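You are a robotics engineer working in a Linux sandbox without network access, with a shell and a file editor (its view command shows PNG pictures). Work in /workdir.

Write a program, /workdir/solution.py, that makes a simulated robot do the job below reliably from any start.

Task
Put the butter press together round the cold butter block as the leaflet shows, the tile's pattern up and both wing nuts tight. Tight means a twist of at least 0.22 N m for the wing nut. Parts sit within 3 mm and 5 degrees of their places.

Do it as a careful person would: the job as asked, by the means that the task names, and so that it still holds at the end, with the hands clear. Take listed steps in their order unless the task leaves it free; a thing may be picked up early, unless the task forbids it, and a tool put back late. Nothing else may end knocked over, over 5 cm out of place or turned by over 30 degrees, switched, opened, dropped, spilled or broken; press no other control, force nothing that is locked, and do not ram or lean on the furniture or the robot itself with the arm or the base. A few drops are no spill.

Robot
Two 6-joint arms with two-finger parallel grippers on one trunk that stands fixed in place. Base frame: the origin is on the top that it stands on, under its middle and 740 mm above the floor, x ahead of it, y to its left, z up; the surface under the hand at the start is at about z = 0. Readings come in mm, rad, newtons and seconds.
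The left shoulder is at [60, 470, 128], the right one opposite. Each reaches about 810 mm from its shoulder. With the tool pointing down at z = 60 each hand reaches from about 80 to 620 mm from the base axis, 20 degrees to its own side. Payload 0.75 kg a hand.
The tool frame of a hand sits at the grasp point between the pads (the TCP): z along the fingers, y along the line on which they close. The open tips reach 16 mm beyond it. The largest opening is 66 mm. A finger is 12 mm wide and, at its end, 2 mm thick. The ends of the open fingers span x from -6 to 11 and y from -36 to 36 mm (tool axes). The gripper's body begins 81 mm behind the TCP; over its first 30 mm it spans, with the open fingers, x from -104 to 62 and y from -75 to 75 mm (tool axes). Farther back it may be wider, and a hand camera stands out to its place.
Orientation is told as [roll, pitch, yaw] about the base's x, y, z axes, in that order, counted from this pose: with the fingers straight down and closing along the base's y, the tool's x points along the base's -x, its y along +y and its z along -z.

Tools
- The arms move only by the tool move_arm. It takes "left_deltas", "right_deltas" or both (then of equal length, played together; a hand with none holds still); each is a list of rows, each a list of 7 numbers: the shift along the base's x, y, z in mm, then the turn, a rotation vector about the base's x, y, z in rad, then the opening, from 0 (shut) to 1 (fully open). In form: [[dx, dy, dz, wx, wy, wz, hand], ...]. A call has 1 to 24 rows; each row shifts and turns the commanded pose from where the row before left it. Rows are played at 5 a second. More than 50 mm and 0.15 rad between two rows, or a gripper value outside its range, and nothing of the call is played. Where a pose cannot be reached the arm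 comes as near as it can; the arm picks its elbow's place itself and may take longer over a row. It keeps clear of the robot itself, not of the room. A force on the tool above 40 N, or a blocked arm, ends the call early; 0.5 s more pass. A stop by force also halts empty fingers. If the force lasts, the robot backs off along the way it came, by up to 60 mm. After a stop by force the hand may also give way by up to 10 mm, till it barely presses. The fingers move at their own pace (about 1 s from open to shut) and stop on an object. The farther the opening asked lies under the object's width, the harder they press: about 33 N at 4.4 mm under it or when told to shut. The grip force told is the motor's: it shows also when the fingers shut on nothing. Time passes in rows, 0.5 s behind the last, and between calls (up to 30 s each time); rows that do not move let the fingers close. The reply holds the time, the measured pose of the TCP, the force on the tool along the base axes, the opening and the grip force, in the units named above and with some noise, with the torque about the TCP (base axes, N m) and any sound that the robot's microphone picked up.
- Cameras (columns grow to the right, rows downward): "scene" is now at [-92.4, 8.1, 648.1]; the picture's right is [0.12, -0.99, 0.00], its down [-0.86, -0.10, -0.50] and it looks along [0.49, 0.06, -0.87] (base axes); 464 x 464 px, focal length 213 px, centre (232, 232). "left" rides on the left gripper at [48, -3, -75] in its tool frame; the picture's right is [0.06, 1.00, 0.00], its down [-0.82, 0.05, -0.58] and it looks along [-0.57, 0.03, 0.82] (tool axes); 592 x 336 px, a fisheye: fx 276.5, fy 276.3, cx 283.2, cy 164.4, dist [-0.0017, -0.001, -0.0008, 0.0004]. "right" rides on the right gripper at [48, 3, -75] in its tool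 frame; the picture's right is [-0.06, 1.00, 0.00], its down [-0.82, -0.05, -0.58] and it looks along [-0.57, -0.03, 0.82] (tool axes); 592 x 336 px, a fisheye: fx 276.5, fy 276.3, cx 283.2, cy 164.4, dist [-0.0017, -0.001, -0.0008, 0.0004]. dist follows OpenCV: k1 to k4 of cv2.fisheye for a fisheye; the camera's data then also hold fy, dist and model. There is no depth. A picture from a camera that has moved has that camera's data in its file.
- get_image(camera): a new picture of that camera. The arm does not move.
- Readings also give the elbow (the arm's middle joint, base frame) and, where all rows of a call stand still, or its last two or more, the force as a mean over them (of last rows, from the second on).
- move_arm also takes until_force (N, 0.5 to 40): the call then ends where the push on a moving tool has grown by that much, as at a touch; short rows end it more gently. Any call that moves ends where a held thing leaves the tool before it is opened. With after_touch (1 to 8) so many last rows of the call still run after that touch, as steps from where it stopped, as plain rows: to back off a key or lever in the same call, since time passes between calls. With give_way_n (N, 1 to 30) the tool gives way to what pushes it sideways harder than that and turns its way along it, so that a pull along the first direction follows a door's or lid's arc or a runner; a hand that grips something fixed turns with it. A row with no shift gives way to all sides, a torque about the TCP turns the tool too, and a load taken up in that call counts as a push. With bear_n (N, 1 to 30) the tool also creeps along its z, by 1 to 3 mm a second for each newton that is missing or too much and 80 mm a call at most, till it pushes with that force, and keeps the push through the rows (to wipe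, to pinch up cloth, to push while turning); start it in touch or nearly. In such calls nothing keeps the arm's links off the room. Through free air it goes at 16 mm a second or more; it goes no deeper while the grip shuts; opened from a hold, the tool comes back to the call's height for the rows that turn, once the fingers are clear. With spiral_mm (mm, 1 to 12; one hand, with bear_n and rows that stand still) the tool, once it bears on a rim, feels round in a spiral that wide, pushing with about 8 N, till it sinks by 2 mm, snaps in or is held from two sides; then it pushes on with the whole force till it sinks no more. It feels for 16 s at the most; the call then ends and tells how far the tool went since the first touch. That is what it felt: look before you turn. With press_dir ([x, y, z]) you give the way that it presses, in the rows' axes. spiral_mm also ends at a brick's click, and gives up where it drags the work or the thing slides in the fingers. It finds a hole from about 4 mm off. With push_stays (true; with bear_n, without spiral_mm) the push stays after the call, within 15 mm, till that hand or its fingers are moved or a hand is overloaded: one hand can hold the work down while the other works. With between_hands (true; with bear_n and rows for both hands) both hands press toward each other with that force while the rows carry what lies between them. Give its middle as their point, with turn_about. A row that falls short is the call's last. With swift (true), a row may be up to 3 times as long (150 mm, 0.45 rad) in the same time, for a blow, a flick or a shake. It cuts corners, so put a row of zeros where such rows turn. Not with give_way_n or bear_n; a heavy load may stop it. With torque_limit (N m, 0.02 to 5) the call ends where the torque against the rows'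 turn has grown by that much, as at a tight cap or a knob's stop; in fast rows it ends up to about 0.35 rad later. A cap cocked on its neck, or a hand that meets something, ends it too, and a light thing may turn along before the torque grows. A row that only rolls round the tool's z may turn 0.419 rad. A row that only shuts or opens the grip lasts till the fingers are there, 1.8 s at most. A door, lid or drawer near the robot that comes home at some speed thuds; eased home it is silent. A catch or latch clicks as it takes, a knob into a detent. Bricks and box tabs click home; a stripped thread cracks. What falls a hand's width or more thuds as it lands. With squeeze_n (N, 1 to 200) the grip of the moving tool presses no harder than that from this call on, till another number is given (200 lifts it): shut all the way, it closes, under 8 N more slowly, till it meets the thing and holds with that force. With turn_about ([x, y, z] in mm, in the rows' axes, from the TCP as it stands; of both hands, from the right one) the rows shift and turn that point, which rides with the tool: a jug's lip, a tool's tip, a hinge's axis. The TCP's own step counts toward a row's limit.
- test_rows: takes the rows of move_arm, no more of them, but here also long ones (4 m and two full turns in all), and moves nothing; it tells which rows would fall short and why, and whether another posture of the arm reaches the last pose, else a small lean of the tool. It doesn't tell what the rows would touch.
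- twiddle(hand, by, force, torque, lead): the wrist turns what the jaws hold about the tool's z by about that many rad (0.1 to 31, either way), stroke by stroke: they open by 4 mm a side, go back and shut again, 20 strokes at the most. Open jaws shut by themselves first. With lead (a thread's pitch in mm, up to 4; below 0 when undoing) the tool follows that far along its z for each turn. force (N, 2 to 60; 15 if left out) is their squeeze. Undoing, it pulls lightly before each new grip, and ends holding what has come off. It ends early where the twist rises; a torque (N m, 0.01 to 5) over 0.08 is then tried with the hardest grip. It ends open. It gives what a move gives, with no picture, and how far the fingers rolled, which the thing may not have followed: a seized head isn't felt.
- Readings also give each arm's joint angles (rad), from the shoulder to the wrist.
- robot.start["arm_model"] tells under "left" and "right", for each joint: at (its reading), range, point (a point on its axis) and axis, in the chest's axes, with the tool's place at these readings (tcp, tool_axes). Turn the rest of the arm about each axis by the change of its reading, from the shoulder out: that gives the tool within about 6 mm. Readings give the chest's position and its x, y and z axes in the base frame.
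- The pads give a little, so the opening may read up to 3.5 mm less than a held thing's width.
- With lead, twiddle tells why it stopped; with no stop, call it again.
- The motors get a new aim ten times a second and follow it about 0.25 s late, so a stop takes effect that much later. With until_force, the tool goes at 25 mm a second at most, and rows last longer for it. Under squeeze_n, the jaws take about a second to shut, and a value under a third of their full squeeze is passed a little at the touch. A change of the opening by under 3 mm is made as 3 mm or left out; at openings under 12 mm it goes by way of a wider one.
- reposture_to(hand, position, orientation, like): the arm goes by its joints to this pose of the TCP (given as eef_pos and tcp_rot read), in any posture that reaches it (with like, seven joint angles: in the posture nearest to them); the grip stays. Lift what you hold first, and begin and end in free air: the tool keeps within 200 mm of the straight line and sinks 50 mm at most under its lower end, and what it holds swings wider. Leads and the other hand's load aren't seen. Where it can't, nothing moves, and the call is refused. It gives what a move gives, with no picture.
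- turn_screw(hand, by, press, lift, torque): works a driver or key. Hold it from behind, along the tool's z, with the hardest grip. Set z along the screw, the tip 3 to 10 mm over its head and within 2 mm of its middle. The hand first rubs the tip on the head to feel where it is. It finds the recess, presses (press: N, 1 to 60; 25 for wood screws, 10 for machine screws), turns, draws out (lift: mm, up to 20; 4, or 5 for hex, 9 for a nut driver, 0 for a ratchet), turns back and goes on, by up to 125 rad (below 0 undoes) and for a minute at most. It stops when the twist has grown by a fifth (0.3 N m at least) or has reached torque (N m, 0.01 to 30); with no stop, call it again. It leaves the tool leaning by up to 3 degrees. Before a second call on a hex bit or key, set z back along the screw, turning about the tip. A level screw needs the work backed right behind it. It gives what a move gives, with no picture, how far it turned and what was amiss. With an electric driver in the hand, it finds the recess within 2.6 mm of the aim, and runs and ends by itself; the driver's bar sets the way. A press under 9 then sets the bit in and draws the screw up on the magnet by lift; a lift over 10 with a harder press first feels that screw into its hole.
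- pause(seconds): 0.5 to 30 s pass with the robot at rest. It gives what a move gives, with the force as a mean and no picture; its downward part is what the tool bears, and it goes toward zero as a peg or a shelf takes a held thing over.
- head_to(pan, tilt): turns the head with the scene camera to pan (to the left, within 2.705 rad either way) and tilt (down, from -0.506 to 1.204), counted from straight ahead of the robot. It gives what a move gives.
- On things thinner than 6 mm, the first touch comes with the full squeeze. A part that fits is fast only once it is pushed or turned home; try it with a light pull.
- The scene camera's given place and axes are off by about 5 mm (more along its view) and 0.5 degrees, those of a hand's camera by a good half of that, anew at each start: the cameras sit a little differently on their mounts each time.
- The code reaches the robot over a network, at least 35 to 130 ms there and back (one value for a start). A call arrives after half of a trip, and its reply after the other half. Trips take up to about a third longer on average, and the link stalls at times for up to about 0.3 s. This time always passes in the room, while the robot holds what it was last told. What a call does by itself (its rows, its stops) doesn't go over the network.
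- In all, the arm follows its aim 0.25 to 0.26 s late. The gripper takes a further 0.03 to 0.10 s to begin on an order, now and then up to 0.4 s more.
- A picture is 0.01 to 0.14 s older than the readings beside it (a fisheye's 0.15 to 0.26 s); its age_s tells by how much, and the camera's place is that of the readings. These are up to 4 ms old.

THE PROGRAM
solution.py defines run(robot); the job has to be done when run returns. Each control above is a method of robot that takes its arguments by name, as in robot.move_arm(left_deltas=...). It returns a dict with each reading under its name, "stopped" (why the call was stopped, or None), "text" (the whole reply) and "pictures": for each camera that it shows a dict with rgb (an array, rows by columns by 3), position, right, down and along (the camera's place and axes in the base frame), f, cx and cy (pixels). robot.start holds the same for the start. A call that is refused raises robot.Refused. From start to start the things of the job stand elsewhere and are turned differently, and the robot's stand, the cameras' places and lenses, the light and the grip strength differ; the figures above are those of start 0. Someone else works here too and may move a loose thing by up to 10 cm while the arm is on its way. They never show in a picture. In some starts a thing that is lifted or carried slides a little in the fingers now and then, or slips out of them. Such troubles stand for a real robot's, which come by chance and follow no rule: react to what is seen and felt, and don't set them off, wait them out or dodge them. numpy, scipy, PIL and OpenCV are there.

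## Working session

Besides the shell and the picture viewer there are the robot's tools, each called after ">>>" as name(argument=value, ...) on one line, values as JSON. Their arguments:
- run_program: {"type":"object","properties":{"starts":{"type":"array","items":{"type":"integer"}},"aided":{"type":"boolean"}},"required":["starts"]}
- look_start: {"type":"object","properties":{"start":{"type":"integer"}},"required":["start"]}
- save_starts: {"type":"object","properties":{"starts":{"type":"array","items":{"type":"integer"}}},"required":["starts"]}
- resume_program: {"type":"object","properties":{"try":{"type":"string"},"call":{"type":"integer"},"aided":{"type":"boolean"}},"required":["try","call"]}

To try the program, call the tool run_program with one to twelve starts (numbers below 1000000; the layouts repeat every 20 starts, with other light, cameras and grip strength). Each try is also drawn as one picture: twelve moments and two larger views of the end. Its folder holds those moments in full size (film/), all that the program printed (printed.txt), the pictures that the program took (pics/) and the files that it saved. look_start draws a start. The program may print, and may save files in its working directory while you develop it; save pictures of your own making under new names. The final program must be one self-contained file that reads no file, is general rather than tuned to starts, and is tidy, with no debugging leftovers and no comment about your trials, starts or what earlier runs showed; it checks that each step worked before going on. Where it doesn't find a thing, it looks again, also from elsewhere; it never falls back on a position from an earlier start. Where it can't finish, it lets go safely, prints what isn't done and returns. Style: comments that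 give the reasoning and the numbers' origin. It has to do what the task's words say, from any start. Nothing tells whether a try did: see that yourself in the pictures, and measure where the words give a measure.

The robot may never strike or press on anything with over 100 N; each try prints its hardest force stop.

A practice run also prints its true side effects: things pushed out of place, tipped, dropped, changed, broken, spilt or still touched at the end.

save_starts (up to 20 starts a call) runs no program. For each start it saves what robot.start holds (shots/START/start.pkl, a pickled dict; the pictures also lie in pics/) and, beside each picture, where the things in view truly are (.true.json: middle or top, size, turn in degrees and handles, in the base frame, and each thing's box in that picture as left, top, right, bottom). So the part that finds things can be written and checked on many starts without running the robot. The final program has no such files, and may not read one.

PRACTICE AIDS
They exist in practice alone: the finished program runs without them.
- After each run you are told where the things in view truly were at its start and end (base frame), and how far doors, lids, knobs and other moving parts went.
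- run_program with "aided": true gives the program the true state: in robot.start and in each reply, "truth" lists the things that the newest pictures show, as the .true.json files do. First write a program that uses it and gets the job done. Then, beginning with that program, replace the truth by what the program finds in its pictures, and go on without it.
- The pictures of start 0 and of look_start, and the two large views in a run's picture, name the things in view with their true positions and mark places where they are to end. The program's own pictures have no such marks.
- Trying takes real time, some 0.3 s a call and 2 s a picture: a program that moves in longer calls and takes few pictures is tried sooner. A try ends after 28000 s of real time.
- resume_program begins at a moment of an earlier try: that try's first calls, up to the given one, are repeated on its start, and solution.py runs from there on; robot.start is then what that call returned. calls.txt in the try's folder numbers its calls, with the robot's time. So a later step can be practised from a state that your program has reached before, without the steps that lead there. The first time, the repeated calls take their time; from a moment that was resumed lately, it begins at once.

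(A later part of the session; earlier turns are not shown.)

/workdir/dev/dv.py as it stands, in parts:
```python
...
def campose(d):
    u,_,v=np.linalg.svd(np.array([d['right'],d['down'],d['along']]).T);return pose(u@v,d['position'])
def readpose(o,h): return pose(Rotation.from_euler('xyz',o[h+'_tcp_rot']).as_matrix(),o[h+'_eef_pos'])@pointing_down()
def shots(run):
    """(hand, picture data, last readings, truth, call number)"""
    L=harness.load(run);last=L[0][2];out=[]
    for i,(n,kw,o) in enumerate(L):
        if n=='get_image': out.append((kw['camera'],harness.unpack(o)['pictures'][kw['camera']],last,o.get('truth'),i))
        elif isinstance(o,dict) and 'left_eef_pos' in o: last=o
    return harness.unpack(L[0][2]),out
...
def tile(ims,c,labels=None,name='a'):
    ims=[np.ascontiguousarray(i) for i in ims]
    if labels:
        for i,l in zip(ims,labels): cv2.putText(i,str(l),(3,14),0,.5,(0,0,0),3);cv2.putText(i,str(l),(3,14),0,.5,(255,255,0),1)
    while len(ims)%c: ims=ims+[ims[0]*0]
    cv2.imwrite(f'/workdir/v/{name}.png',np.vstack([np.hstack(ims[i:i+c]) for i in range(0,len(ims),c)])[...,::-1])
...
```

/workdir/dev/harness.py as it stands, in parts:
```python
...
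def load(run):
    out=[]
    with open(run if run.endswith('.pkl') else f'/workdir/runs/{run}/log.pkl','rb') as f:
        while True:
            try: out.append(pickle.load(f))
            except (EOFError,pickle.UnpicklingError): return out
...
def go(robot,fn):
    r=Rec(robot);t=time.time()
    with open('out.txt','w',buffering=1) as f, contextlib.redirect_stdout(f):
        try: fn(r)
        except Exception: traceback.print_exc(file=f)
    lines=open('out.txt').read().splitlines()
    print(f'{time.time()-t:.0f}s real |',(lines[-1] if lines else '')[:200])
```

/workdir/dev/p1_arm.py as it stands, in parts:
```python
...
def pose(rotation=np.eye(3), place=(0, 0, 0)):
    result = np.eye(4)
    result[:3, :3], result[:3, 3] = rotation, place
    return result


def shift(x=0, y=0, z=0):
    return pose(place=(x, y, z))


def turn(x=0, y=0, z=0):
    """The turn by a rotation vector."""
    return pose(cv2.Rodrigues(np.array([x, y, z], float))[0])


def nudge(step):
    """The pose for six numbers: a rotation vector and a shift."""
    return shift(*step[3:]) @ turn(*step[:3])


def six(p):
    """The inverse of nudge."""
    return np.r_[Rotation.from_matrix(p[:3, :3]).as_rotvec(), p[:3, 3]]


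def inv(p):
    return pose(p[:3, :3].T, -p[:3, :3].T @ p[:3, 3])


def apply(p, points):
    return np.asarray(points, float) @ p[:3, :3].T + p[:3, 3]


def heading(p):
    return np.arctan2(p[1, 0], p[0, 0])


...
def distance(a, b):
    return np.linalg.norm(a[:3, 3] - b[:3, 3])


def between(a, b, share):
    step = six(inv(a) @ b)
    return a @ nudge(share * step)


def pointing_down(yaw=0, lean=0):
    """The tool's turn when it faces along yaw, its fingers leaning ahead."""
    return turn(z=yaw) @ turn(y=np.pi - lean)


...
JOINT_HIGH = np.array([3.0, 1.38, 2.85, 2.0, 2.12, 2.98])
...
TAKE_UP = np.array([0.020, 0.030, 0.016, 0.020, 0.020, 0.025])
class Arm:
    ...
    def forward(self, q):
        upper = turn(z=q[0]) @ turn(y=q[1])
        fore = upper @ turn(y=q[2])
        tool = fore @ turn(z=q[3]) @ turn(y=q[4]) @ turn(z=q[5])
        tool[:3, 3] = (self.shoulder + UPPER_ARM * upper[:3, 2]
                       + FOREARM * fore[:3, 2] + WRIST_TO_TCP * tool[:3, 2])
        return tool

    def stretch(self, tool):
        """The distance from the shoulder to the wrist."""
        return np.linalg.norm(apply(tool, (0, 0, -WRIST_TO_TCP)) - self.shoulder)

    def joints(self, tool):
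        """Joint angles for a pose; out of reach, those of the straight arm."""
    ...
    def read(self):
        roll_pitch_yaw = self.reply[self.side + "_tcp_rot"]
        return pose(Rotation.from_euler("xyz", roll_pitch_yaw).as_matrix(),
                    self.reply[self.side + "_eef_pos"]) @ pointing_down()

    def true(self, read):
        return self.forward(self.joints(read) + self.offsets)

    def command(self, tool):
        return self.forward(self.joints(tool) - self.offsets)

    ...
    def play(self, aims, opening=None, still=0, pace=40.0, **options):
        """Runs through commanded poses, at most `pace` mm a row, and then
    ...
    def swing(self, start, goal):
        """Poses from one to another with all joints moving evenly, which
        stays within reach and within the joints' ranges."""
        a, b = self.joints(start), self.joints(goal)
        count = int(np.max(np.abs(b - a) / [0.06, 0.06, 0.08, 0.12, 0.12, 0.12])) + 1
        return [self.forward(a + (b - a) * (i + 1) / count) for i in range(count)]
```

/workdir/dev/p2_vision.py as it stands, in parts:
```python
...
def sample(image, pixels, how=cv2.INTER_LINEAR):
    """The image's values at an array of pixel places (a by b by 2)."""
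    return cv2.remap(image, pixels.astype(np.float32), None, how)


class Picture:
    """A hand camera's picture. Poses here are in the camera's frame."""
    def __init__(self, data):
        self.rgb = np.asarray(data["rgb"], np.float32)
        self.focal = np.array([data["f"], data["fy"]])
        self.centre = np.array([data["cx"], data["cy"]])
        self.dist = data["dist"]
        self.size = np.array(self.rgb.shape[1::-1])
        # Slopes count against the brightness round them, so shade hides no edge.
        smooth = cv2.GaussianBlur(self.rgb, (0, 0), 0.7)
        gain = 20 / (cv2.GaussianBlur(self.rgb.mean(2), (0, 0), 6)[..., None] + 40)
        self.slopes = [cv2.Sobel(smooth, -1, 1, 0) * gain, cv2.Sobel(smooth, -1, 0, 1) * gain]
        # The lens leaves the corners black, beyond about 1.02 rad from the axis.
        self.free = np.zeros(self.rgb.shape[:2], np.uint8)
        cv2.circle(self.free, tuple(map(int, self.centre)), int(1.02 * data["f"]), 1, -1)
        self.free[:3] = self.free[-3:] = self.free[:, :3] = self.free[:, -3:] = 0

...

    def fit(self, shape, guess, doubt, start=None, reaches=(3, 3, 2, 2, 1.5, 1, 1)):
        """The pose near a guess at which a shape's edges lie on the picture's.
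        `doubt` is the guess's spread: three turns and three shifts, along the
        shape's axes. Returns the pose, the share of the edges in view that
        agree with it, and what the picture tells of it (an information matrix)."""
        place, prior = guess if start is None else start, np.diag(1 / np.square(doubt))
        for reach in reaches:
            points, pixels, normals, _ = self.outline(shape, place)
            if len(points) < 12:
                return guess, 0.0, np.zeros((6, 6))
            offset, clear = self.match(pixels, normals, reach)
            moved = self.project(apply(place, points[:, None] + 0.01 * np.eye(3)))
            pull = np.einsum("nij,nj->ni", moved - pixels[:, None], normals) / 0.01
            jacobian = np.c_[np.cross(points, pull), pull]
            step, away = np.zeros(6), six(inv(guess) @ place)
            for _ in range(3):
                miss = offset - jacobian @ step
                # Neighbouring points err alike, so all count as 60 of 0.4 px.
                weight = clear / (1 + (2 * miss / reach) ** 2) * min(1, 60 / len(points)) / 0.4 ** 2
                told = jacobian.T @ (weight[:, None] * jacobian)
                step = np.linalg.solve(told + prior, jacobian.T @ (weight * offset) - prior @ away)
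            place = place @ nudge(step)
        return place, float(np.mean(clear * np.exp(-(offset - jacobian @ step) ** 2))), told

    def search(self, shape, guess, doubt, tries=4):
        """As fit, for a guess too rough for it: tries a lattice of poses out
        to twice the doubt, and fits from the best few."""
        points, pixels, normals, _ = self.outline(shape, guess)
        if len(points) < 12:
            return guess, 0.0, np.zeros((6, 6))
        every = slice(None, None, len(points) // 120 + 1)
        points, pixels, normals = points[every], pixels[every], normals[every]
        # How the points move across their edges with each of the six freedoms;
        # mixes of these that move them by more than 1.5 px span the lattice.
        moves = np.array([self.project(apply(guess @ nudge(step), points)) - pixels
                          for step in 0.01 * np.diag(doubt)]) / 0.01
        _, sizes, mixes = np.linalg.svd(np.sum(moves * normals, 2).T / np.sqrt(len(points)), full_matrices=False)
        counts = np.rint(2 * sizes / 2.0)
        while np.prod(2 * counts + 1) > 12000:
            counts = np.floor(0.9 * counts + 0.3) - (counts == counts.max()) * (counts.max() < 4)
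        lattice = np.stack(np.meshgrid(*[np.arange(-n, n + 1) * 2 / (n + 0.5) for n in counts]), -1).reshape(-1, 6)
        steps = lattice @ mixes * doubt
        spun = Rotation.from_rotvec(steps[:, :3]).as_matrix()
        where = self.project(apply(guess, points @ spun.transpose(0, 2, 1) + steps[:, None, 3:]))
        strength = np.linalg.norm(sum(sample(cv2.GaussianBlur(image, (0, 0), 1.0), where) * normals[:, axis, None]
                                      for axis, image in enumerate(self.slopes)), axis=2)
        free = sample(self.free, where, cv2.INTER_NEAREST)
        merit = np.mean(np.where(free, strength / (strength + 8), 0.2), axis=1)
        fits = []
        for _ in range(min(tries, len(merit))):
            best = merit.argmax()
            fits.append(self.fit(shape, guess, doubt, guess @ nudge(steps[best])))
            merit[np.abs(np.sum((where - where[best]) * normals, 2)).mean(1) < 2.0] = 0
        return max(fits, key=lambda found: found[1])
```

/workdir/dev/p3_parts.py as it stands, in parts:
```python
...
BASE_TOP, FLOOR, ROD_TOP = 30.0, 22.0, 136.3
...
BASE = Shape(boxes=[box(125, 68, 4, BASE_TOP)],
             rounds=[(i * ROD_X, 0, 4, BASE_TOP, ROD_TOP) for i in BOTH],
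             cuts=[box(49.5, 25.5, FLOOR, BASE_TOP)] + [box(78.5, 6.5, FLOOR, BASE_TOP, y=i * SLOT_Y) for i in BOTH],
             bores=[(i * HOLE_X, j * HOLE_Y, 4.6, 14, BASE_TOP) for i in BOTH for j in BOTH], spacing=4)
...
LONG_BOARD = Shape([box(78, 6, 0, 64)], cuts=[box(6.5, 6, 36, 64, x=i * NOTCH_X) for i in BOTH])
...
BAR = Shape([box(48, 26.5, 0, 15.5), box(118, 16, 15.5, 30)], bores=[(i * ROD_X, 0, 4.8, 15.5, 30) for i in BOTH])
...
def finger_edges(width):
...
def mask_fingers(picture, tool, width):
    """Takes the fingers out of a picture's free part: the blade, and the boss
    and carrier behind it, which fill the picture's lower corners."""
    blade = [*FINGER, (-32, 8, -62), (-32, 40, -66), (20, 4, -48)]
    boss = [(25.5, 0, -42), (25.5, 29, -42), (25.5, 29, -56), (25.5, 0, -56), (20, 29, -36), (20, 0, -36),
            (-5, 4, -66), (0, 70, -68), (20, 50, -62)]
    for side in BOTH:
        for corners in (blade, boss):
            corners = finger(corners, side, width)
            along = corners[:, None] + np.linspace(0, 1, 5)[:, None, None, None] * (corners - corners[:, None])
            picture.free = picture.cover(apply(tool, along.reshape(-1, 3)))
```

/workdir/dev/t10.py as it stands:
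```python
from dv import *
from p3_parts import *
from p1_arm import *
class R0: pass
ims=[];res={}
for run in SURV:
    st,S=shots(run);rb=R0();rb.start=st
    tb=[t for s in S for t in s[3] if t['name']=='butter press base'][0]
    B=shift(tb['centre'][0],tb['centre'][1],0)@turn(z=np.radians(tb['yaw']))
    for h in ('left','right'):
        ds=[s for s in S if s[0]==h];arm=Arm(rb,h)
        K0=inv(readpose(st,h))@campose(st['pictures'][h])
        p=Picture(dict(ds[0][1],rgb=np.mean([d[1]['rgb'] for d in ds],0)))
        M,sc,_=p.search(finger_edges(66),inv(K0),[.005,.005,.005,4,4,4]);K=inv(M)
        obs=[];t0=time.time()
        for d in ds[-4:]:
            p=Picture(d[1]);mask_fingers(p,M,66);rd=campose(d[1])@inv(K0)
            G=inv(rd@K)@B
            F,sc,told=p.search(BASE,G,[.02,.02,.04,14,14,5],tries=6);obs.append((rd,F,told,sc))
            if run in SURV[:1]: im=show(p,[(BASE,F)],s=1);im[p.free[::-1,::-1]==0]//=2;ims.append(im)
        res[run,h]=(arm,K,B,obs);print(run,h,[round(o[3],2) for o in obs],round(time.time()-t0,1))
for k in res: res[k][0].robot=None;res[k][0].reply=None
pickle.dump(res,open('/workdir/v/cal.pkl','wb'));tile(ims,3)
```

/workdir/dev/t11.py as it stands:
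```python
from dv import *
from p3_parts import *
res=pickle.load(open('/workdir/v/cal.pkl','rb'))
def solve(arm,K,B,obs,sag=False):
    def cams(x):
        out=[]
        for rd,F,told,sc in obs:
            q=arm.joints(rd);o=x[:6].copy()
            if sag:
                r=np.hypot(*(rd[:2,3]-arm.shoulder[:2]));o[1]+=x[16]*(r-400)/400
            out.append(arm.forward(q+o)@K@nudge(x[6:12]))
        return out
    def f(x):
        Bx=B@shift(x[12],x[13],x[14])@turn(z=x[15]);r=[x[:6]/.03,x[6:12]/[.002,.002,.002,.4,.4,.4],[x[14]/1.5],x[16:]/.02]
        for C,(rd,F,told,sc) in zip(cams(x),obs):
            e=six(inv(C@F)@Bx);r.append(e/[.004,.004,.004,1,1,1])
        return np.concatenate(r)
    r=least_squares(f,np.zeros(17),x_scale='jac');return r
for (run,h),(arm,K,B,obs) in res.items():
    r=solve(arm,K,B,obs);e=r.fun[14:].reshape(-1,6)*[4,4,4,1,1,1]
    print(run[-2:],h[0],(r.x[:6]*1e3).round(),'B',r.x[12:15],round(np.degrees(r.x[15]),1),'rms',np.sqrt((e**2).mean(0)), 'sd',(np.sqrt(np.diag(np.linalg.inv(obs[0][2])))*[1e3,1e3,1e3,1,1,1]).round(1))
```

View /workdir/v/a.png

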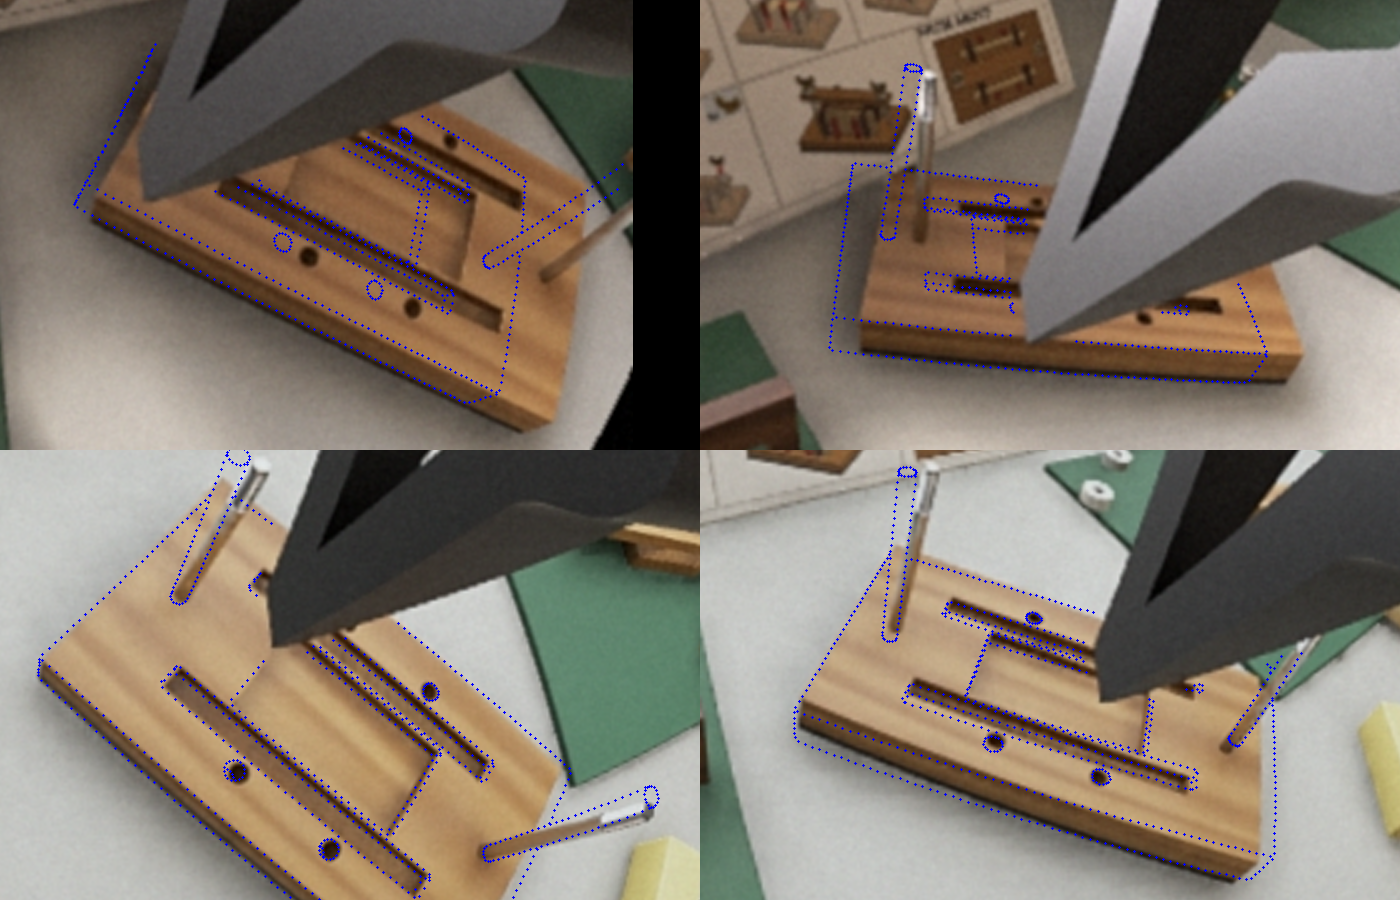

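```bash
cd /workdir && python3 - <<'E'
s=open('dev/p2_vision.py').read()
a=s.index("        counts = np.rint(2 * sizes / 2.0)");b=s.index("        lattice = np.stack")
s=s[:a]+"""        pitch = 1.5
        while np.prod(2 * np.rint(2 * sizes / pitch) + 1) > 20000:
            pitch *= 1.05
        counts = np.rint(2 * sizes / pitch)
"""+s[b:]
s=s.replace("cv2.GaussianBlur(image, (0, 0), 1.0), where","cv2.GaussianBlur(image, (0, 0), pitch / 2), where")
s=s.replace("strength / (strength + 8), 0.2)","strength / (strength + 12 / pitch), 0.2)")
s=s.replace("fits.append(self.fit(shape, guess, doubt, guess @ nudge(steps[best])))","fits.append(self.fit(shape, guess, doubt, guess @ nudge(steps[best]), pitch + 1))")
s=s.replace("start=None, reaches=(3, 3, 2, 2, 1.5, 1, 1)):","start=None, farthest=2.5):")
s=s.replace("for reach in reaches:","for reach in (*np.geomspace(farthest, 1, int(2 * farthest) + 1), 1):")
s=s.replace("int(1.02 * data","int(1.06 * data").replace("about 1.02 rad","about 1.06 rad")
s=s.replace("mixes of these that move them by more than 1.5 px span the lattice.","the lattice runs along the mixes of these that move them most.")
open('dev/p2_vision.py','w').write(s)
s=open('dev/p3_parts.py').read()
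s=s.replace("(-32, 8, -62), (-32, 40, -66)","(-30, 9, -62), (-30, 40, -66)")
open('dev/p3_parts.py','w').write(s)
s=open('dev/t10.py').read()
s=s.replace("F,sc,told=p.search(BASE,G,[.02,.02,.04,14,14,5],tries=6);","F,sc,told=p.search(BASE,G,[.01,.01,.05,20,20,4],tries=6);F,sc,told=p.search(BASE,F,[.04,.04,.02,4,4,8],tries=6);F,sc,told=p.fit(BASE,F,[.1,.1,.1,9,9,9]);")
open('dev/t10.py','w').write(s)
E
time python3 dev/t10.py && python3 dev/t11.py | cut -c1-110
```

```text
008_start21 left [0.72, 0.78, 0.8, 0.82] 4.5
008_start21 right [0.72, 0.83, 0.78, 0.78] 3.8
008_start25 left [0.69, 0.66, 0.73, 0.73] 4.3
008_start25 right [0.77, 0.78, 0.76, 0.74] 2.2
008_start26 left [0.85, 0.87, 0.8, 0.83] 3.3
008_start26 right [0.82, 0.76, 0.83, 0.79] 4.2
008_start27 left [0.8, 0.74, 0.82, 0.78] 4.4
008_start27 right [0.8, 0.84, 0.76, 0.8] 3.0
008_start29 left [0.65, 0.68, 0.69, 0.74] 4.0
008_start29 right [0.82, 0.78, 0.81, 0.79] 4.4
008_start30 left [0.8, 0.8, 0.79, 0.8] 3.0
008_start30 right [0.83, 0.8, 0.85, 0.84] 4.5
008_start33 left [0.76, 0.82, 0.82, 0.77] 2.9
008_start33 right [0.73, 0.75, 0.76, 0.75] 4.4
008_start35 left [0.77, 0.83, 0.73, 0.75] 3.9
008_start35 right [0.81, 0.77, 0.81, 0.8] 4.6
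008_start36 left [0.83, 0.81, 0.81, 0.85] 3.7
008_start36 right [0.77, 0.8, 0.78, 0.85] 3.8
008_start38 left [0.76, 0.77, 0.76, 0.87] 4.9
008_start38 right [0.76, 0.77, 0.75, 0.77] 2.7
21 l [-0. -2. -1. -1.  6.  9.] B [-1.07  0.58 -0.04] 0.2 rms [2.94 3.25 0.6  0.34 0.09 0.26] sd [3.2 2.8 1.7 0
21 r [ -0.  10.  -9. -81.  18.  36.] B [11.2  11.06 -0.31] -1.9 rms [1.94 1.96 1.01 0.33 0.19 0.32] sd [3.2 2.
25 l [  0.  -4.  -5. -61. -28.  -2.] B [1.49 8.49 0.49] 0.5 rms [5.32 3.22 1.29 0.53 0.45 0.98] sd [4.  3.1 1.
25 r [  -0.    2.   -4. -116.    4.  -29.] B [-20.69  19.62   0.33] -1.0 rms [1.3  3.72 3.08 0.72 0.86 0.59] s
26 l [ -0.   2. -12. -24.  -8. -34.] B [0.46 5.51 0.  ] -0.6 rms [1.1  1.1  1.14 0.21 0.21 0.4 ] sd [4.1 5.2 3
26 r [  0.   0.  -4.  24. -34. -14.] B [-5.42 -3.79  0.01] -0.4 rms [4.12 3.11 1.34 0.44 0.35 0.37] sd [4.1 4.
27 l [ -0.  -2.  -5. -19.  -3.  19.] B [-0.29 -1.49 -0.07] 0.3 rms [5.87 0.79 1.32 0.25 0.57 0.85] sd [4.  4.6
27 r [  0. -10.   8.  61.   0.  30.] B [-9.27  8.52  0.14] 0.7 rms [2.66 2.59 0.86 0.39 0.49 0.27] sd [4.3 5.4
29 l [ 0. -5.  4.  7.  6. 26.] B [-1.64  2.21  0.05] 0.6 rms [2.83 4.19 1.71 0.48 0.52 0.78] sd [3.4 3.2 1.6 0
29 r [ -0.  -5.   1.  12. -10. -58.] B [-1.58  2.02  0.03] -0.4 rms [2.03 2.23 0.64 0.45 0.29 0.33] sd [4.  3.
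30 l [ -0.   5. -12. -34.  16.  12.] B [ 8.23  2.9  -0.39] 0.0 rms [0.88 2.62 0.68 0.25 0.33 0.45] sd [3.7 4.1
30 r [  0.  -3.   7.  15. -13. -47.] B [ 0.22 -0.55  0.12] 0.5 rms [5.04 2.26 0.45 0.34 0.45 0.67] sd [3.  2.7
33 l [   0.    2.   15.  102.    8. -107.] B [-15.31  -4.79  -0.06] 0.2 rms [0.89 4.25 2.34 0.55 0.19 0.28] sd
33 r [  0.   4.  -5. -57.  -3.   4.] B [-0.4   9.51 -0.24] -1.4 rms [1.91 2.25 1.05 0.33 0.18 0.34] sd [2.7 3.
35 l [ -0.   9. -18.   1. -51. -39.] B [ 2.73 13.31  0.18] -0.1 rms [3.88 2.36 0.77 0.14 0.37 0.26] sd [2.9 2.
35 r [  0.   2.   3. -87.  20. -15.] B [14.69  5.33 -0.25] -1.4 rms [1.52 2.   0.71 0.31 0.21 0.14] sd [3.4 2.
36 l [  -0.   -1.   -8. -105.   -4.  -67.] B [22.54  2.36 -0.09] -1.8 rms [2.05 1.47 0.76 0.39 0.17 0.56] sd [
36 r [ -0.  -5.   3.  32.  40. -10.] B [  5.32 -11.25   0.08] -0.0 rms [2.42 2.74 1.17 0.68 0.41 0.46] sd [3.3
38 l [  0.   3.  -9. -12.   5. -32.] B [-0.58  3.37 -0.13] -0.4 rms [1.3  1.47 0.37 0.24 0.33 0.33] sd [2.5 2.
38 r [  0.   4.  -9.  -1.  11. -16.] B [-0.8   0.06 -0.45] -0.5 rms [2.07 1.31 0.7  0.34 0.45 0.32] sd [3.9 3.
real	1m20.910s
user	1m18.281s
sys	0m4.180s
```

```bash
cd /workdir && cat > dev/t13.py <<'E'
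from dv import *
from p3_parts import *
res=pickle.load(open('/workdir/v/cal.pkl','rb'))
SIG=np.array([.012,.012,.012,.06,.03,.05])
def solve(arm,K,B,obs):
    def f(x):
        Bx=B@shift(x[12],x[13],x[14])@turn(z=x[15]);r=[x[:6]/SIG,x[6:12]/[.002,.002,.002,.4,.4,.4],[x[14]/1.],x[12:14]/1]
        for rd,F,told,sc in obs: r.append(six(inv(arm.forward(arm.joints(rd)+x[:6])@K@nudge(x[6:12])@F)@Bx)/[.004,.004,.003,.6,.6,.6])
        return np.concatenate(r)
    return least_squares(f,np.zeros(16),x_scale='jac')
def tpose(t,h): return shift(*t['centre'])@turn(z=np.radians(t['yaw']))@shift(z=-h/2)
cal={}
for (run,h),(arm,K,B,obs) in res.items():
    r=solve(arm,K,B,obs);x=r.x;arm.offsets=x[:6];K2=K@nudge(x[6:12]);cal[run,h]=(x[:6],K2,K)
    st,S=shots(run);K0=inv(readpose(st,h))@campose(st['pictures'][h]);out=[]
    name,sh,H,idx=('plunger bar',BAR,30,(2,3)) if h=='right' else ('long side board',LONG_BOARD,64,(2,))
    for d in [[s for s in S if s[0]==h][i] for i in idx]:
        p=Picture(d[1]);mask_fingers(p,inv(K),66);C=arm.true(campose(d[1])@inv(K0))@K2
        for t in d[3]:
            if t['name']==name:
                G=tpose(t,H);F,sc,told=p.search(sh,inv(C)@G,[.02,.02,.02,3,3,3]);e=C@F
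                out.append(f"{sc:.2f} {(e[:3,3]-G[:3,3]).round(1)} {(six(inv(G)@e)[:3]*1e3).round()}")
    print(run[-2:],h[0],(x[:6]*1e3).round(),x[12:15].round(1),*out,sep=' | ')
pickle.dump(cal,open('/workdir/v/cal2.pkl','wb'))
E
python3 dev/t13.py
```

```text
21 | l | [-1. -1. -2. -1.  5. 13.] | [-0.1 -0.1 -0.1] | 0.85 [ 0.5 -0.2 -1.5] [-2. -1.  7.] | 0.87 [ 0.3 -0.  -0.9] [ 2. -2.  6.]
21 | r | [ 24.  15. -14. -80.  16.  35.] | [ 1.5 -0.5 -0.5] | 0.79 [-0.5 -1.9  0. ] [-1.  6. -6.] | 0.81 [-1.2 -1.6  0.1] [15.  9. -4.]
25 | l | [ 12. -15.   7. -60. -28.  -2.] | [-1.   1.7  0.6] | 0.79 [ 0.9 -1.5  0.4] [ 1.  1. 14.] | 0.78 [ 1.  -0.7  0.6] [12.  4. 21.]
25 | r | [  38.   13.  -16. -113.    3.  -36.] | [ 0.7  2.1 -0. ] | 0.81 [ 4.2 -2.8 -0. ] [-0. -5. 24.] | 0.86 [5.4 0.3 1.5] [21. -6. 19.]
26 | l | [  5.  -7.  -2. -23.  -9. -37.] | [-0.7  1.   0.1] | 0.90 [ 0.4 -2.  -0.1] [ 1. -1. -3.] | 0.94 [-0.1 -2.1  0.3] [ 2.  4. -0.]
26 | r | [  7.  -9.   8.  23. -33. -17.] | [-0.8 -1.7  0.3] | 0.81 [3.2 2.6 0.3] [14.  2. 15.] | 0.86 [4.3 2.3 0.1] [24.  2. 14.]
27 | l | [  3.  -5.  -2. -19.  -4.  26.] | [ 0.1 -0.3 -0.1] | 0.86 [-0.5 -0.2  0.1] [-5.  5. -3.] | 0.86 [-0.4 -0.5 -0.2] [-2.  3. -3.]
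27 | r | [-20. -13.   9.  60.   3.  30.] | [0.3 0.9 0.4] | 0.74 [-1.9  0.6 -1.7] [ 9.  3. -2.] | 0.83 [-0.9 -0.4 -1.4] [18.  1. -3.]
29 | l | [-1. -0. -1.  6.  6. 31.] | [-0.6  0.2 -0. ] | 0.78 [-0.2  0.8 -0.8] [-3.  2. -1.] | 0.82 [-0.1  0.7 -0.6] [1. 3. 3.]
29 | r | [ -3.  -9.   5.  11.  -9. -65.] | [-0.2  0.8  0.1] | 0.85 [ 0.5  0.5 -0.5] [11.  6. -5.] | 0.89 [ 1.3 -1.2 -1.2] [23.  5. -3.]
30 | l | [ 13.  -2.  -4. -32.  15.  10.] | [ 0.2  0.8 -0.3] | 0.82 [-2.9 -0.4 -0.1] [-7. -2.  8.] | 0.83 [-2.9  0.3  0.7] [-2. -1. 10.]
30 | r | [ -2.  -2.   6.  14. -12. -52.] | [-0.  -0.1  0.2] | 0.80 [ 2.   0.3 -1.2] [-0. -8. -2.] | 0.92 [ 3.7  1.8 -1. ] [ 6. -6. -7.]
33 | l | [ -23.   18.   -4.   99.    8. -114.] | [-1.1 -2.6 -0.1] | 0.89 [ 0.5  3.6 -1.5] [-4. -9. -6.] | 0.90 [ 0.1  3.3 -1.2] [-0. -8. -5.]
33 | r | [ 18.   3.  -4. -57.  -4.   2.] | [ 0.1  0.3 -0.3] | 0.77 [ 0.2 -0.2 -0. ] [ 3.  2. -5.] | 0.85 [ 0.3 -1.2 -1.5] [ 18.  -9. -13.]
35 | l | [-22.  -5.  -1.   4. -53. -43.] | [1.7 0.8 0.1] | 0.88 [ 8.1  0.9 -1.4] [  2.  10. -21.] | 0.89 [ 8.  -1.4 -1.3] [  2.  10. -18.]
35 | r | [ 23.  13.  -9. -86.  19. -21.] | [ 1.7 -1.3 -0.5] | 0.88 [-1.1 -2.4 -0.2] [-2.  0.  8.] | 0.88 [ 0.1 -0.6 -0.3] [20. -3.  2.]
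36 | l | [  34.  -15.    7. -101.   -3.  -78.] | [0.8 2.1 0.3] | 0.88 [-1.5 -3.4 -0.9] [1. 4. 0.] | 0.87 [-1.5 -2.5 -0.7] [2. 7. 3.]
36 | r | [-24.  -3.  -0.  32.  42. -13.] | [ 0.3 -0.2  0.2] | 0.94 [-6.2 -1.6 -2.7] [ 12.  11. -20.] | 0.93 [-5.3 -4.  -3.4] [ 19.  13. -13.]
38 | l | [  5.  -0.  -4. -12.   5. -34.] | [-0.4  0.2 -0.1] | 0.82 [-0.2 -0.7 -0.4] [2. 3. 8.] | 0.84 [-0.6 -0.6  0.9] [ 5.  4. 10.]
38 | r | [  1.   3.  -7.  -2.  10. -17.] | [-0.   0.1 -0.4] | 0.84 [ 0.2 -0.  -1.4] [ 3. 11.  1.] | 0.86 [ 0.2 -0.4 -0.8] [20.  7.  2.]
```

```bash
cd /workdir
cat > dev/t14.py <<'E'
from dv import *
import json
ims=[]
for s in range(20):
    st=pickle.load(open(f'/workdir/shots/{s}/start.pkl','rb'));d=st['pictures']['scene'];C=campose(d)
    Y,X=np.meshgrid(np.arange(560,-560,-2.5),np.arange(680,-20,-2.5));P=apply(inv(C),np.dstack([X,Y,0*X+4]))
    im=sample(d['rgb'],P[...,:2]/P[...,2:]*d['f']+[d['cx'],d['cy']],cv2.INTER_CUBIC)
    px=lambda p:np.c_[(560-p[:,1])/2.5,(680-p[:,0])/2.5].round().astype(np.int32)
    B=shift(230,-5)@turn(z=-.17);cv2.polylines(im,[px(apply(B,[(125,68,0),(125,-68,0),(-125,-68,0),(-125,68,0)]))],True,(0,0,255),1)
    ims.append(im)
tile(ims,4,range(20))
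E
python3 dev/t14.py
```

```text
(no output)
```

View /workdir/v/a.png

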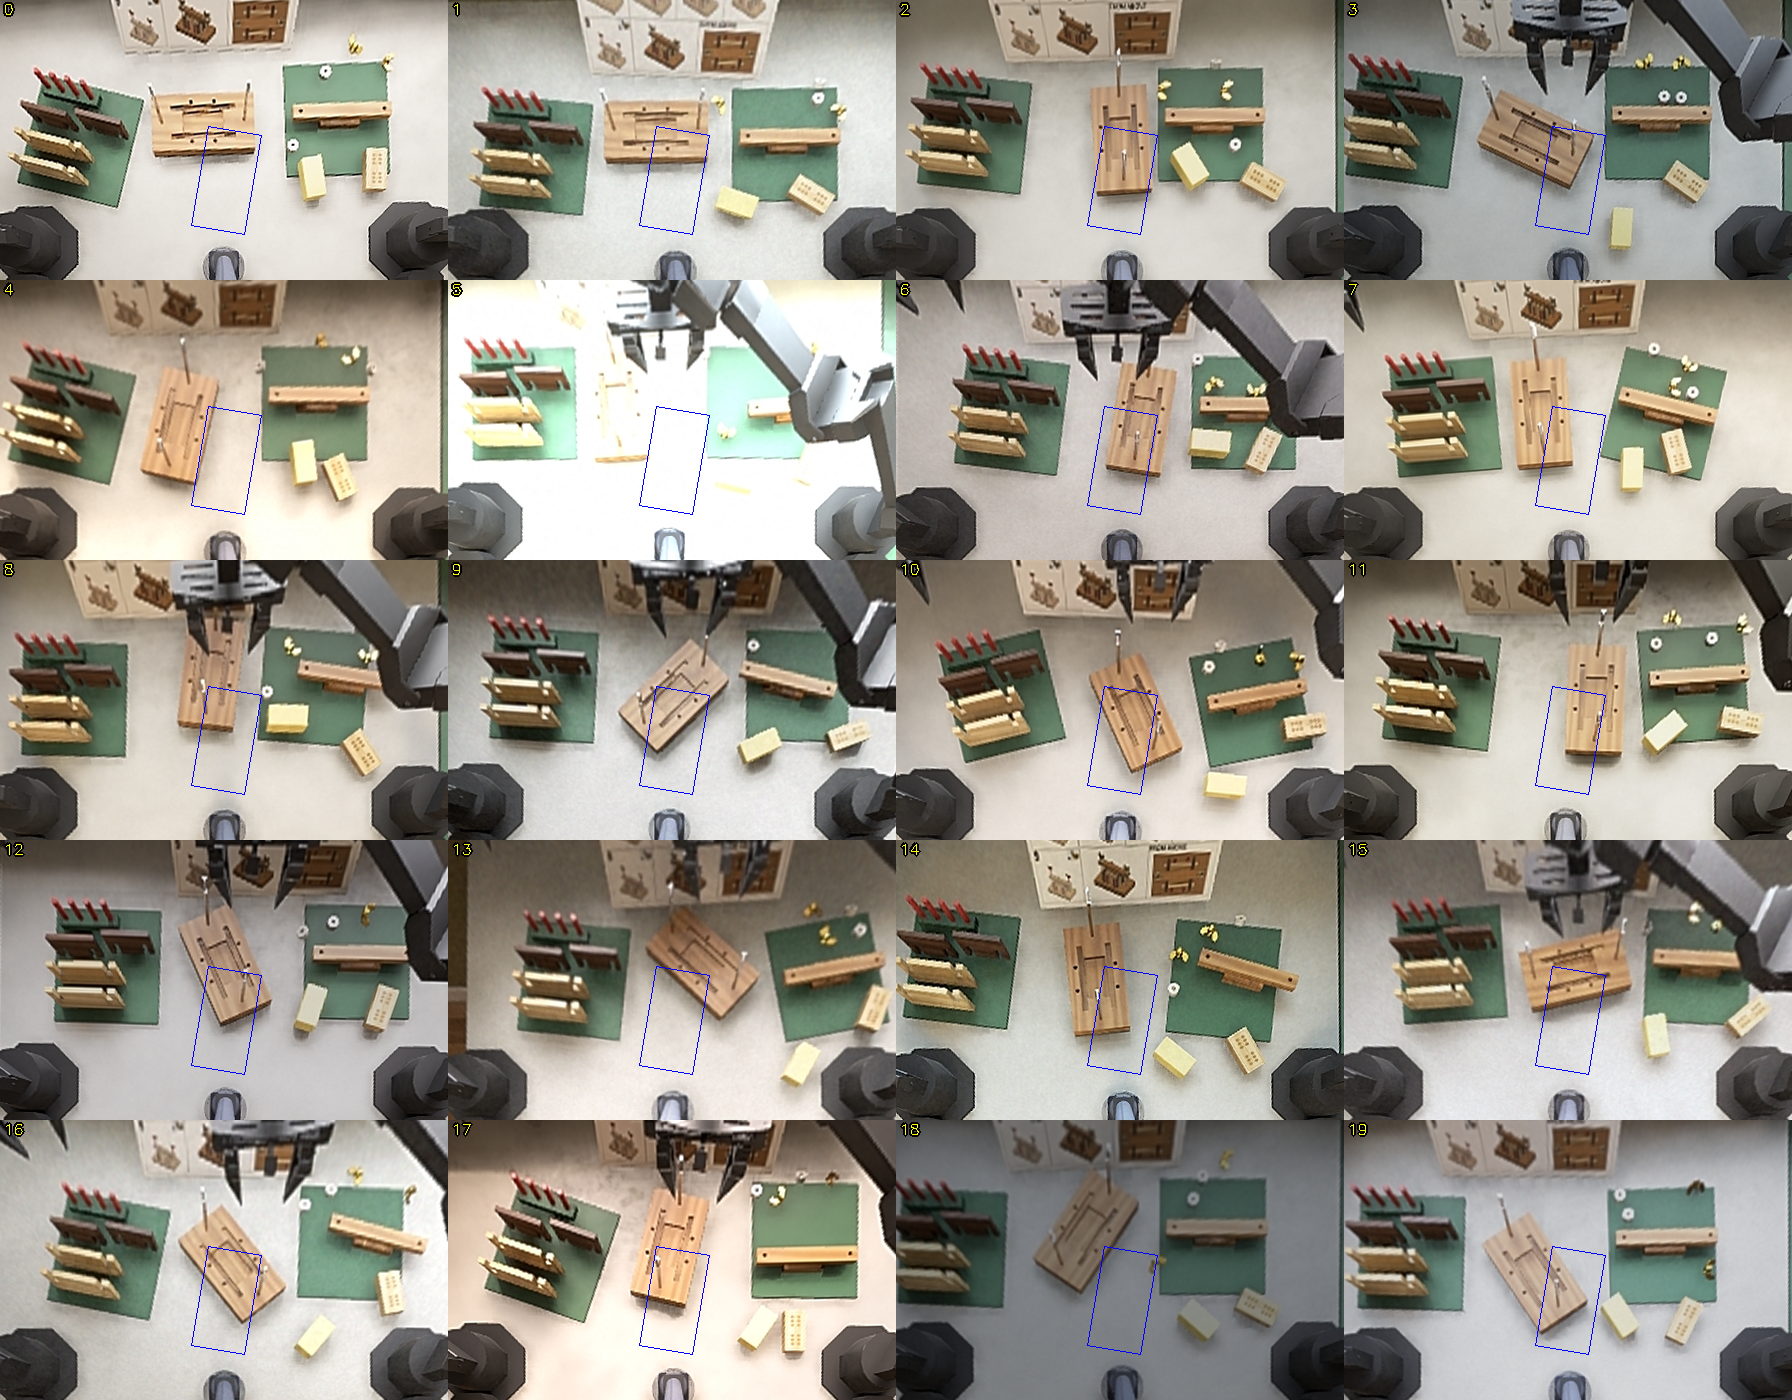

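```bash
cd /workdir && cat > dev/p4_hand.py <<'E'
from p3_parts import *  # DEV

# ---------------------------------------------------------------------------
# A hand: its camera, its calibration and its moves
# ---------------------------------------------------------------------------

# How far the joints' true angles may lie from their readings (one sigma).
OFFSET_DOUBT = np.array([0.015, 0.012, 0.012, 0.06, 0.03, 0.05])
ANY_POSE = np.array([0.1, 0.1, 0.1, 9, 9, 9])
CLEAR_HEIGHT = ROD_TOP + 30


class Hand(Arm):
    def __init__(self, robot, side):
        super().__init__(robot, side)
        data = robot.start["pictures"][side]
        left, _, right = np.linalg.svd(np.transpose([data["right"], data["down"], data["along"]]))
        self.mount = inv(self.read()) @ pose(left @ right, data["position"])
        self.held = None
        self.grip = np.eye(4)

    def snap(self):
        picture = Picture(self.robot.get_image(camera=self.side)["pictures"][self.side])
        picture.read, picture.width = self.read(), self.width
        return picture

    def look(self):
        picture = self.snap()
        mask_fingers(picture, inv(self.mount), picture.width)
        return picture

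    def camera(self, picture):
        return self.true(picture.read) @ self.mount

    def find_mount(self, pictures):
        """Finds where the camera sits from the open fingers in its pictures.
        In the mean of several, only the fingers stay sharp."""
        mean = Picture(dict(pictures[0].data, rgb=np.mean([p.rgb for p in pictures], 0)))
        tool, score, _ = mean.search(finger_edges(pictures[0].width), inv(self.mount), [0.005] * 3 + [3] * 3)
        if score > 0.6:
            self.mount = inv(tool)
        for picture in pictures:
            mask_fingers(picture, inv(self.mount), picture.width)

    def calibrate(self, groups):
        """Finds the joint offsets under which things that lie flat are seen
        flat, at their height, and in the same place from every side. A group
        is one thing's height and its sightings: (picture, pose, information)."""
        noise = np.diag(np.square([0.002] * 3 + [0.4] * 3))
        groups = [(height, self.camera(seen[0][0]) @ seen[0][1],
                   [(self.joints(picture.read), self.mount @ place,
                     np.linalg.cholesky(np.linalg.inv(np.linalg.inv(told + 1e-3 * np.eye(6)) + noise)).T)
                    for picture, place, told in seen]) for height, seen in groups if seen]

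        def misses(x):
            result = [x[:6] / OFFSET_DOUBT]
            for (height, first, seen), (dx, dy, dz, spin) in zip(groups, x[6:].reshape(-1, 4)):
                flat = shift(first[0, 3] + dx, first[1, 3] + dy, height + dz) @ turn(z=heading(first) + spin)
                result += [[dz]] + [weight @ six(inv(self.forward(q + x[:6]) @ place) @ flat) for q, place, weight in seen]
            return np.concatenate(result)

        start = np.r_[self.offsets, np.zeros(4 * len(groups))]
        scale = np.r_[OFFSET_DOUBT, [10, 10, 1, 0.03] * len(groups)]
        self.offsets = least_squares(misses, start, x_scale=scale, loss="soft_l1", f_scale=2, max_nfev=30).x[:6]

    def within_reach(self, aim):
        """A commanded pose, leaned outward about the TCP as far as the arm needs."""
        out = aim[:2, 3] - self.shoulder[:2]
        axis = np.array([out[1], -out[0], 0]) / np.linalg.norm(out)
        for lean in np.arange(0, 1.0, 0.02):
            leaned = pose((turn(*lean * axis) @ aim)[:3, :3], aim[:3, 3])
            if self.stretch(leaned) < 592 and self.joints(leaned)[4] < JOINT_HIGH[4]:
                return leaned
        return aim

    def line(self, start, goal):
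        count = int(distance(start, goal) / 30) + 1
        return [self.within_reach(between(start, goal, (i + 1) / count)) for i in range(count)]

    def raised(self, aim):
        """A commanded pose, lifted till fingers and load clear everything on the table."""
        points = [(0, 0, 17)] if self.held is None else apply(self.grip, self.held.points)
        lowest = apply(self.true(aim), points)[:, 2].min()
        return shift(z=max(CLEAR_HEIGHT - lowest, 0)) @ aim

    def travel(self, goal, opening=None):
        """Goes up, across and down to a pose."""
        start, goal = self.aim, self.command(goal)
        up, down = self.line(start, self.raised(start)), self.line(goal, self.raised(goal))
        path = up + self.swing(up[-1], down[-1]) + down[-2::-1] + [self.within_reach(goal)]
        return self.play(path, opening, still=2)

    def settle(self, goal, opening=None, rise=10.0, within=0.3, tries=4):
        """Comes to a pose precisely. Friction holds each joint short of its
        command, so every try backs off and lets all joints arrive from the
        side that they keep on the way down; what is missing is added."""
        goal = self.command(goal)
        q = self.joints(goal)
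        way = np.where(self.joints(shift(z=-10) @ goal) - q < -0.001, -1, 1)
        back = shift(z=rise) @ self.forward(q - way * TAKE_UP)
        for _ in range(tries):
            stopped = self.play([back, back] + [between(back, goal, share) for share in (0.55, 0.85, 1)], opening, still=2)
            self.aim = self.read()
            miss = six(inv(self.aim) @ goal)
            print("   settle", (miss * [1e3, 1e3, 1e3, 1, 1, 1]).round(2))  # DEV
            if stopped or np.linalg.norm(miss * [60, 60, 60, 1, 1, 0.5]) < within:
                break
        return stopped
E
python3 - <<'E'
s=open('/workdir/dev/p2_vision.py').read()
s=s.replace('''        self.rgb = np.asarray(data["rgb"], np.float32)''','''        self.data, self.rgb = data, np.asarray(data["rgb"], np.float32)''').replace('''        self.size = np.array(self.rgb.shape[1::-1])\n''','')
open('/workdir/dev/p2_vision.py','w').write(s)
s=open('/workdir/dev/harness.py').read()
s+='''
class _P(pickle.Pickler):
    def persistent_id(s,o): return 'robot' if isinstance(o,(Rec,Replay)) else None
def save(name,robot,obj):
    with open(f'cp_{name}.pkl','wb') as f: _P(f).dump(obj)
    print('CHECKPOINT',name,'call',robot.n)
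def restore(run,name,robot):
    class U(pickle.Unpickler):
        def persistent_load(s,i): return robot
    return U(open(f'/workdir/runs/{run}/cp_{name}.pkl','rb')).load()
'''
open('/workdir/dev/harness.py','w').write(s)
E
cat > dev/ex.py <<'E'
from p4_hand import *
import harness
np.set_printoptions(precision=2,suppress=True,linewidth=170)
def truth(robot,name): return [t for t in robot.last.get('truth',[]) if t['name']==name]
def tpose(t,h): return shift(*t['centre'])@turn(z=np.radians(t['yaw']))@shift(z=-h/2)
def mm(p): return (six(p)*[1e3,1e3,1e3,1,1,1]).round(2)
def wide(p,sh,G):
    F,sc,told=p.search(sh,G,[.01,.01,.05,20,20,4],tries=6);F,sc,told=p.search(sh,F,[.04,.04,.02,4,4,8],tries=6);return p.fit(sh,F,ANY_POSE)
def calib(robot):
    H={s:Hand(robot,s) for s in ('left','right')};tb=truth(robot,'butter press base')[0];B=tpose(tb,136);Bs={}
    for s,g in (('right',-1),('left',1)):
        h=H[s];pics=[]
        for x,y,z,yaw,lean in ((270,140,240,1.,0),(330,120,230,.3,0),(250,160,240,.7,.3),(300,100,200,1.8,.1)):
            h.travel(shift(x,g*y,z)@pointing_down(-g*yaw,lean));pics.append(h.snap())
        h.find_mount(pics);seen=[]
        for p in pics:
            F,sc,told=wide(p,BASE,inv(h.camera(p))@B)
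            if sc>.6: seen.append((p,F,told))
        h.calibrate([(0,seen)]);Bs[s]=h.camera(seen[0][0])@seen[0][1];print(s,len(seen),h.offsets*1e3,mm(inv(B)@Bs[s]))
        h.travel(shift(260,g*450,260)@pointing_down())
    return H,Bs
E
cat > solution.py <<'E'
import sys; sys.path.insert(0,'/workdir/dev')
from ex import *
def main(robot):
    H,Bs=calib(robot)
    harness.save('cal',robot,(H,Bs))
    for s,g in (('right',-1),('left',1)):
        h=H[s];B=Bs[s]
        for goal in (shift(300,g*10,175)@pointing_down(-.1),shift(250,g*300,130)@pointing_down(1.5*g,.2)):
            h.travel(goal);print(s,'goal',goal[:3,3],h.stretch(goal))
            for k in range(3):
                h.settle(goal,within=0.01,tries=2 if k else 3)
                if abs(goal[1,3])<50:
                    p=h.look();F,sc,told=p.search(BASE,inv(h.camera(p))@B,[.01,.01,.01,3,3,3]);print('  base',round(sc,2),mm(inv(B)@h.camera(p)@F))
            for k in range(4):
                h.play([shift(z=-3*(k+1))@h.command(goal)],still=2);print('   down',mm(inv(h.command(shift(z=-3*(k+1))@goal))@h.read()),h.force)
        h.travel(shift(260,g*450,260)@pointing_down())
def run(robot): harness.go(robot,main)
E
```

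```text
(no output)
```

>>> run_program(starts=[2,33], aided=true)

```text
start 2: the program ran to its end; ended at 158 s after 76 calls; force stops 0; side effects: none; picture: runs/009_start2/film.png
truly, at the start (base frame, mm): butter press base middle [322.0, 1.0, 68.0], turned -177.0 degrees; pattern tile middle [220.0, -345.0, 17.0], turned -117.0 degrees; cold butter block middle [253.0, -163.0, 25.0], turned 32.0 degrees; long side board middle [256.0, 409.0, 40.0], turned -96.0 degrees; short end board middle [382.0, 428.0, 36.0], turned -96.0 degrees; spacer collar middle [515.0, -233.0, 12.0], turned 176.0 degrees; long side board middle [313.0, 403.0, 40.0], turned -96.0 degrees; short end board middle [381.0, 301.0, 36.0], turned -96.0 degrees; spacer collar middle [312.0, -278.0, 14.0], turned -62.0 degrees; red peg middle [461.0, 451.0, 39.0], turned 84.0 degrees; red peg middle [458.0, 415.0, 39.0], turned 84.0 degrees; red peg middle [454.0, 379.0, 39.0], turned 84.0 degrees; red peg middle [450.0, 344.0, 39.0], turned 84.0 degrees; plunger bar middle [370.0, -222.0, 23.0], turned -90.0 degrees; wing nut middle [445.0, -257.0, 17.0], turned -9.0 degrees; wing nut middle [445.0, -102.0, 17.0], turned -19.0 degrees
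truly, at the end (base frame, mm): butter press base middle [322.0, 1.0, 68.0], turned -177.0 degrees; pattern tile middle [220.0, -345.0, 17.0], turned -117.0 degrees; cold butter block middle [253.0, -163.0, 25.0], turned 32.0 degrees; long side board middle [256.0, 409.0, 40.0], turned -96.0 degrees; short end board middle [382.0, 428.0, 36.0], turned -96.0 degrees; spacer collar middle [515.0, -233.0, 12.0], turned 176.0 degrees; long side board middle [313.0, 403.0, 40.0], turned -96.0 degrees; short end board middle [381.0, 301.0, 36.0], turned -96.0 degrees; spacer collar middle [312.0, -278.0, 14.0], turned -62.0 degrees; red peg middle [461.0, 451.0, 39.0], turned 84.0 degrees; red peg middle [458.0, 415.0, 39.0], turned 84.0 degrees; red peg middle [454.0, 379.0, 39.0], turned 84.0 degrees; red peg middle [450.0, 344.0, 39.0], turned 84.0 degrees; plunger bar middle [370.0, -222.0, 23.0], turned -90.0 degrees; wing nut middle [445.0, -257.0, 17.0], turned -9.0 degrees; wing nut middle [445.0, -102.0, 17.0], turned -19.0 degrees
96s real |    down [-4.69 -1.23 -1.72  0.11 -0.2  -0.65] [ 0.9 -0.8  2.2]

start 33: the program ran to its end; ended at 151 s after 76 calls; force stops 0; side effects: none; picture: runs/009_start33/film.png
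truly, at the start (base frame, mm): butter press base middle [365.0, -72.0, 68.0], turned -133.0 degrees; pattern tile middle [249.0, -485.0, 18.0], turned -21.0 degrees; cold butter block middle [116.0, -309.0, 17.0], turned 150.0 degrees; long side board middle [240.0, 289.0, 40.0], turned -96.0 degrees; short end board middle [367.0, 308.0, 36.0], turned -96.0 degrees; spacer collar middle [444.0, -456.0, 14.0], turned 37.0 degrees; long side board middle [298.0, 283.0, 40.0], turned -96.0 degrees; short end board middle [366.0, 181.0, 36.0], turned -96.0 degrees; spacer collar middle [499.0, -438.0, 11.0], turned 64.0 degrees; red peg middle [446.0, 332.0, 39.0], turned 84.0 degrees; red peg middle [442.0, 296.0, 39.0], turned 84.0 degrees; red peg middle [439.0, 260.0, 39.0], turned 84.0 degrees; red peg middle [435.0, 224.0, 39.0], turned 84.0 degrees; plunger bar middle [339.0, -383.0, 23.0], turned -79.0 degrees; wing nut middle [498.0, -347.0, 9.0], turned -84.0 degrees; wing nut middle [428.0, -377.0, 17.0], turned 33.0 degrees
truly, at the end (base frame, mm): butter press base middle [365.0, -72.0, 68.0], turned -133.0 degrees; pattern tile middle [249.0, -485.0, 18.0], turned -21.0 degrees; cold butter block middle [116.0, -309.0, 17.0], turned 150.0 degrees; long side board middle [240.0, 289.0, 40.0], turned -96.0 degrees; short end board middle [367.0, 308.0, 36.0], turned -96.0 degrees; spacer collar middle [444.0, -456.0, 14.0], turned 37.0 degrees; long side board middle [298.0, 283.0, 40.0], turned -96.0 degrees; short end board middle [366.0, 181.0, 36.0], turned -96.0 degrees; spacer collar middle [499.0, -438.0, 11.0], turned 64.0 degrees; red peg middle [446.0, 332.0, 39.0], turned 84.0 degrees; red peg middle [442.0, 296.0, 39.0], turned 84.0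 degrees; red peg middle [439.0, 260.0, 39.0], turned 84.0 degrees; red peg middle [435.0, 224.0, 39.0], turned 84.0 degrees; plunger bar middle [339.0, -383.0, 23.0], turned -79.0 degrees; wing nut middle [498.0, -347.0, 9.0], turned -84.0 degrees; wing nut middle [428.0, -377.0, 17.0], turned 33.0 degrees
94s real |    down [-1.32  0.33  3.01 -0.47 -0.12 -0.47] [-0.6 -0.6  1.8]
```

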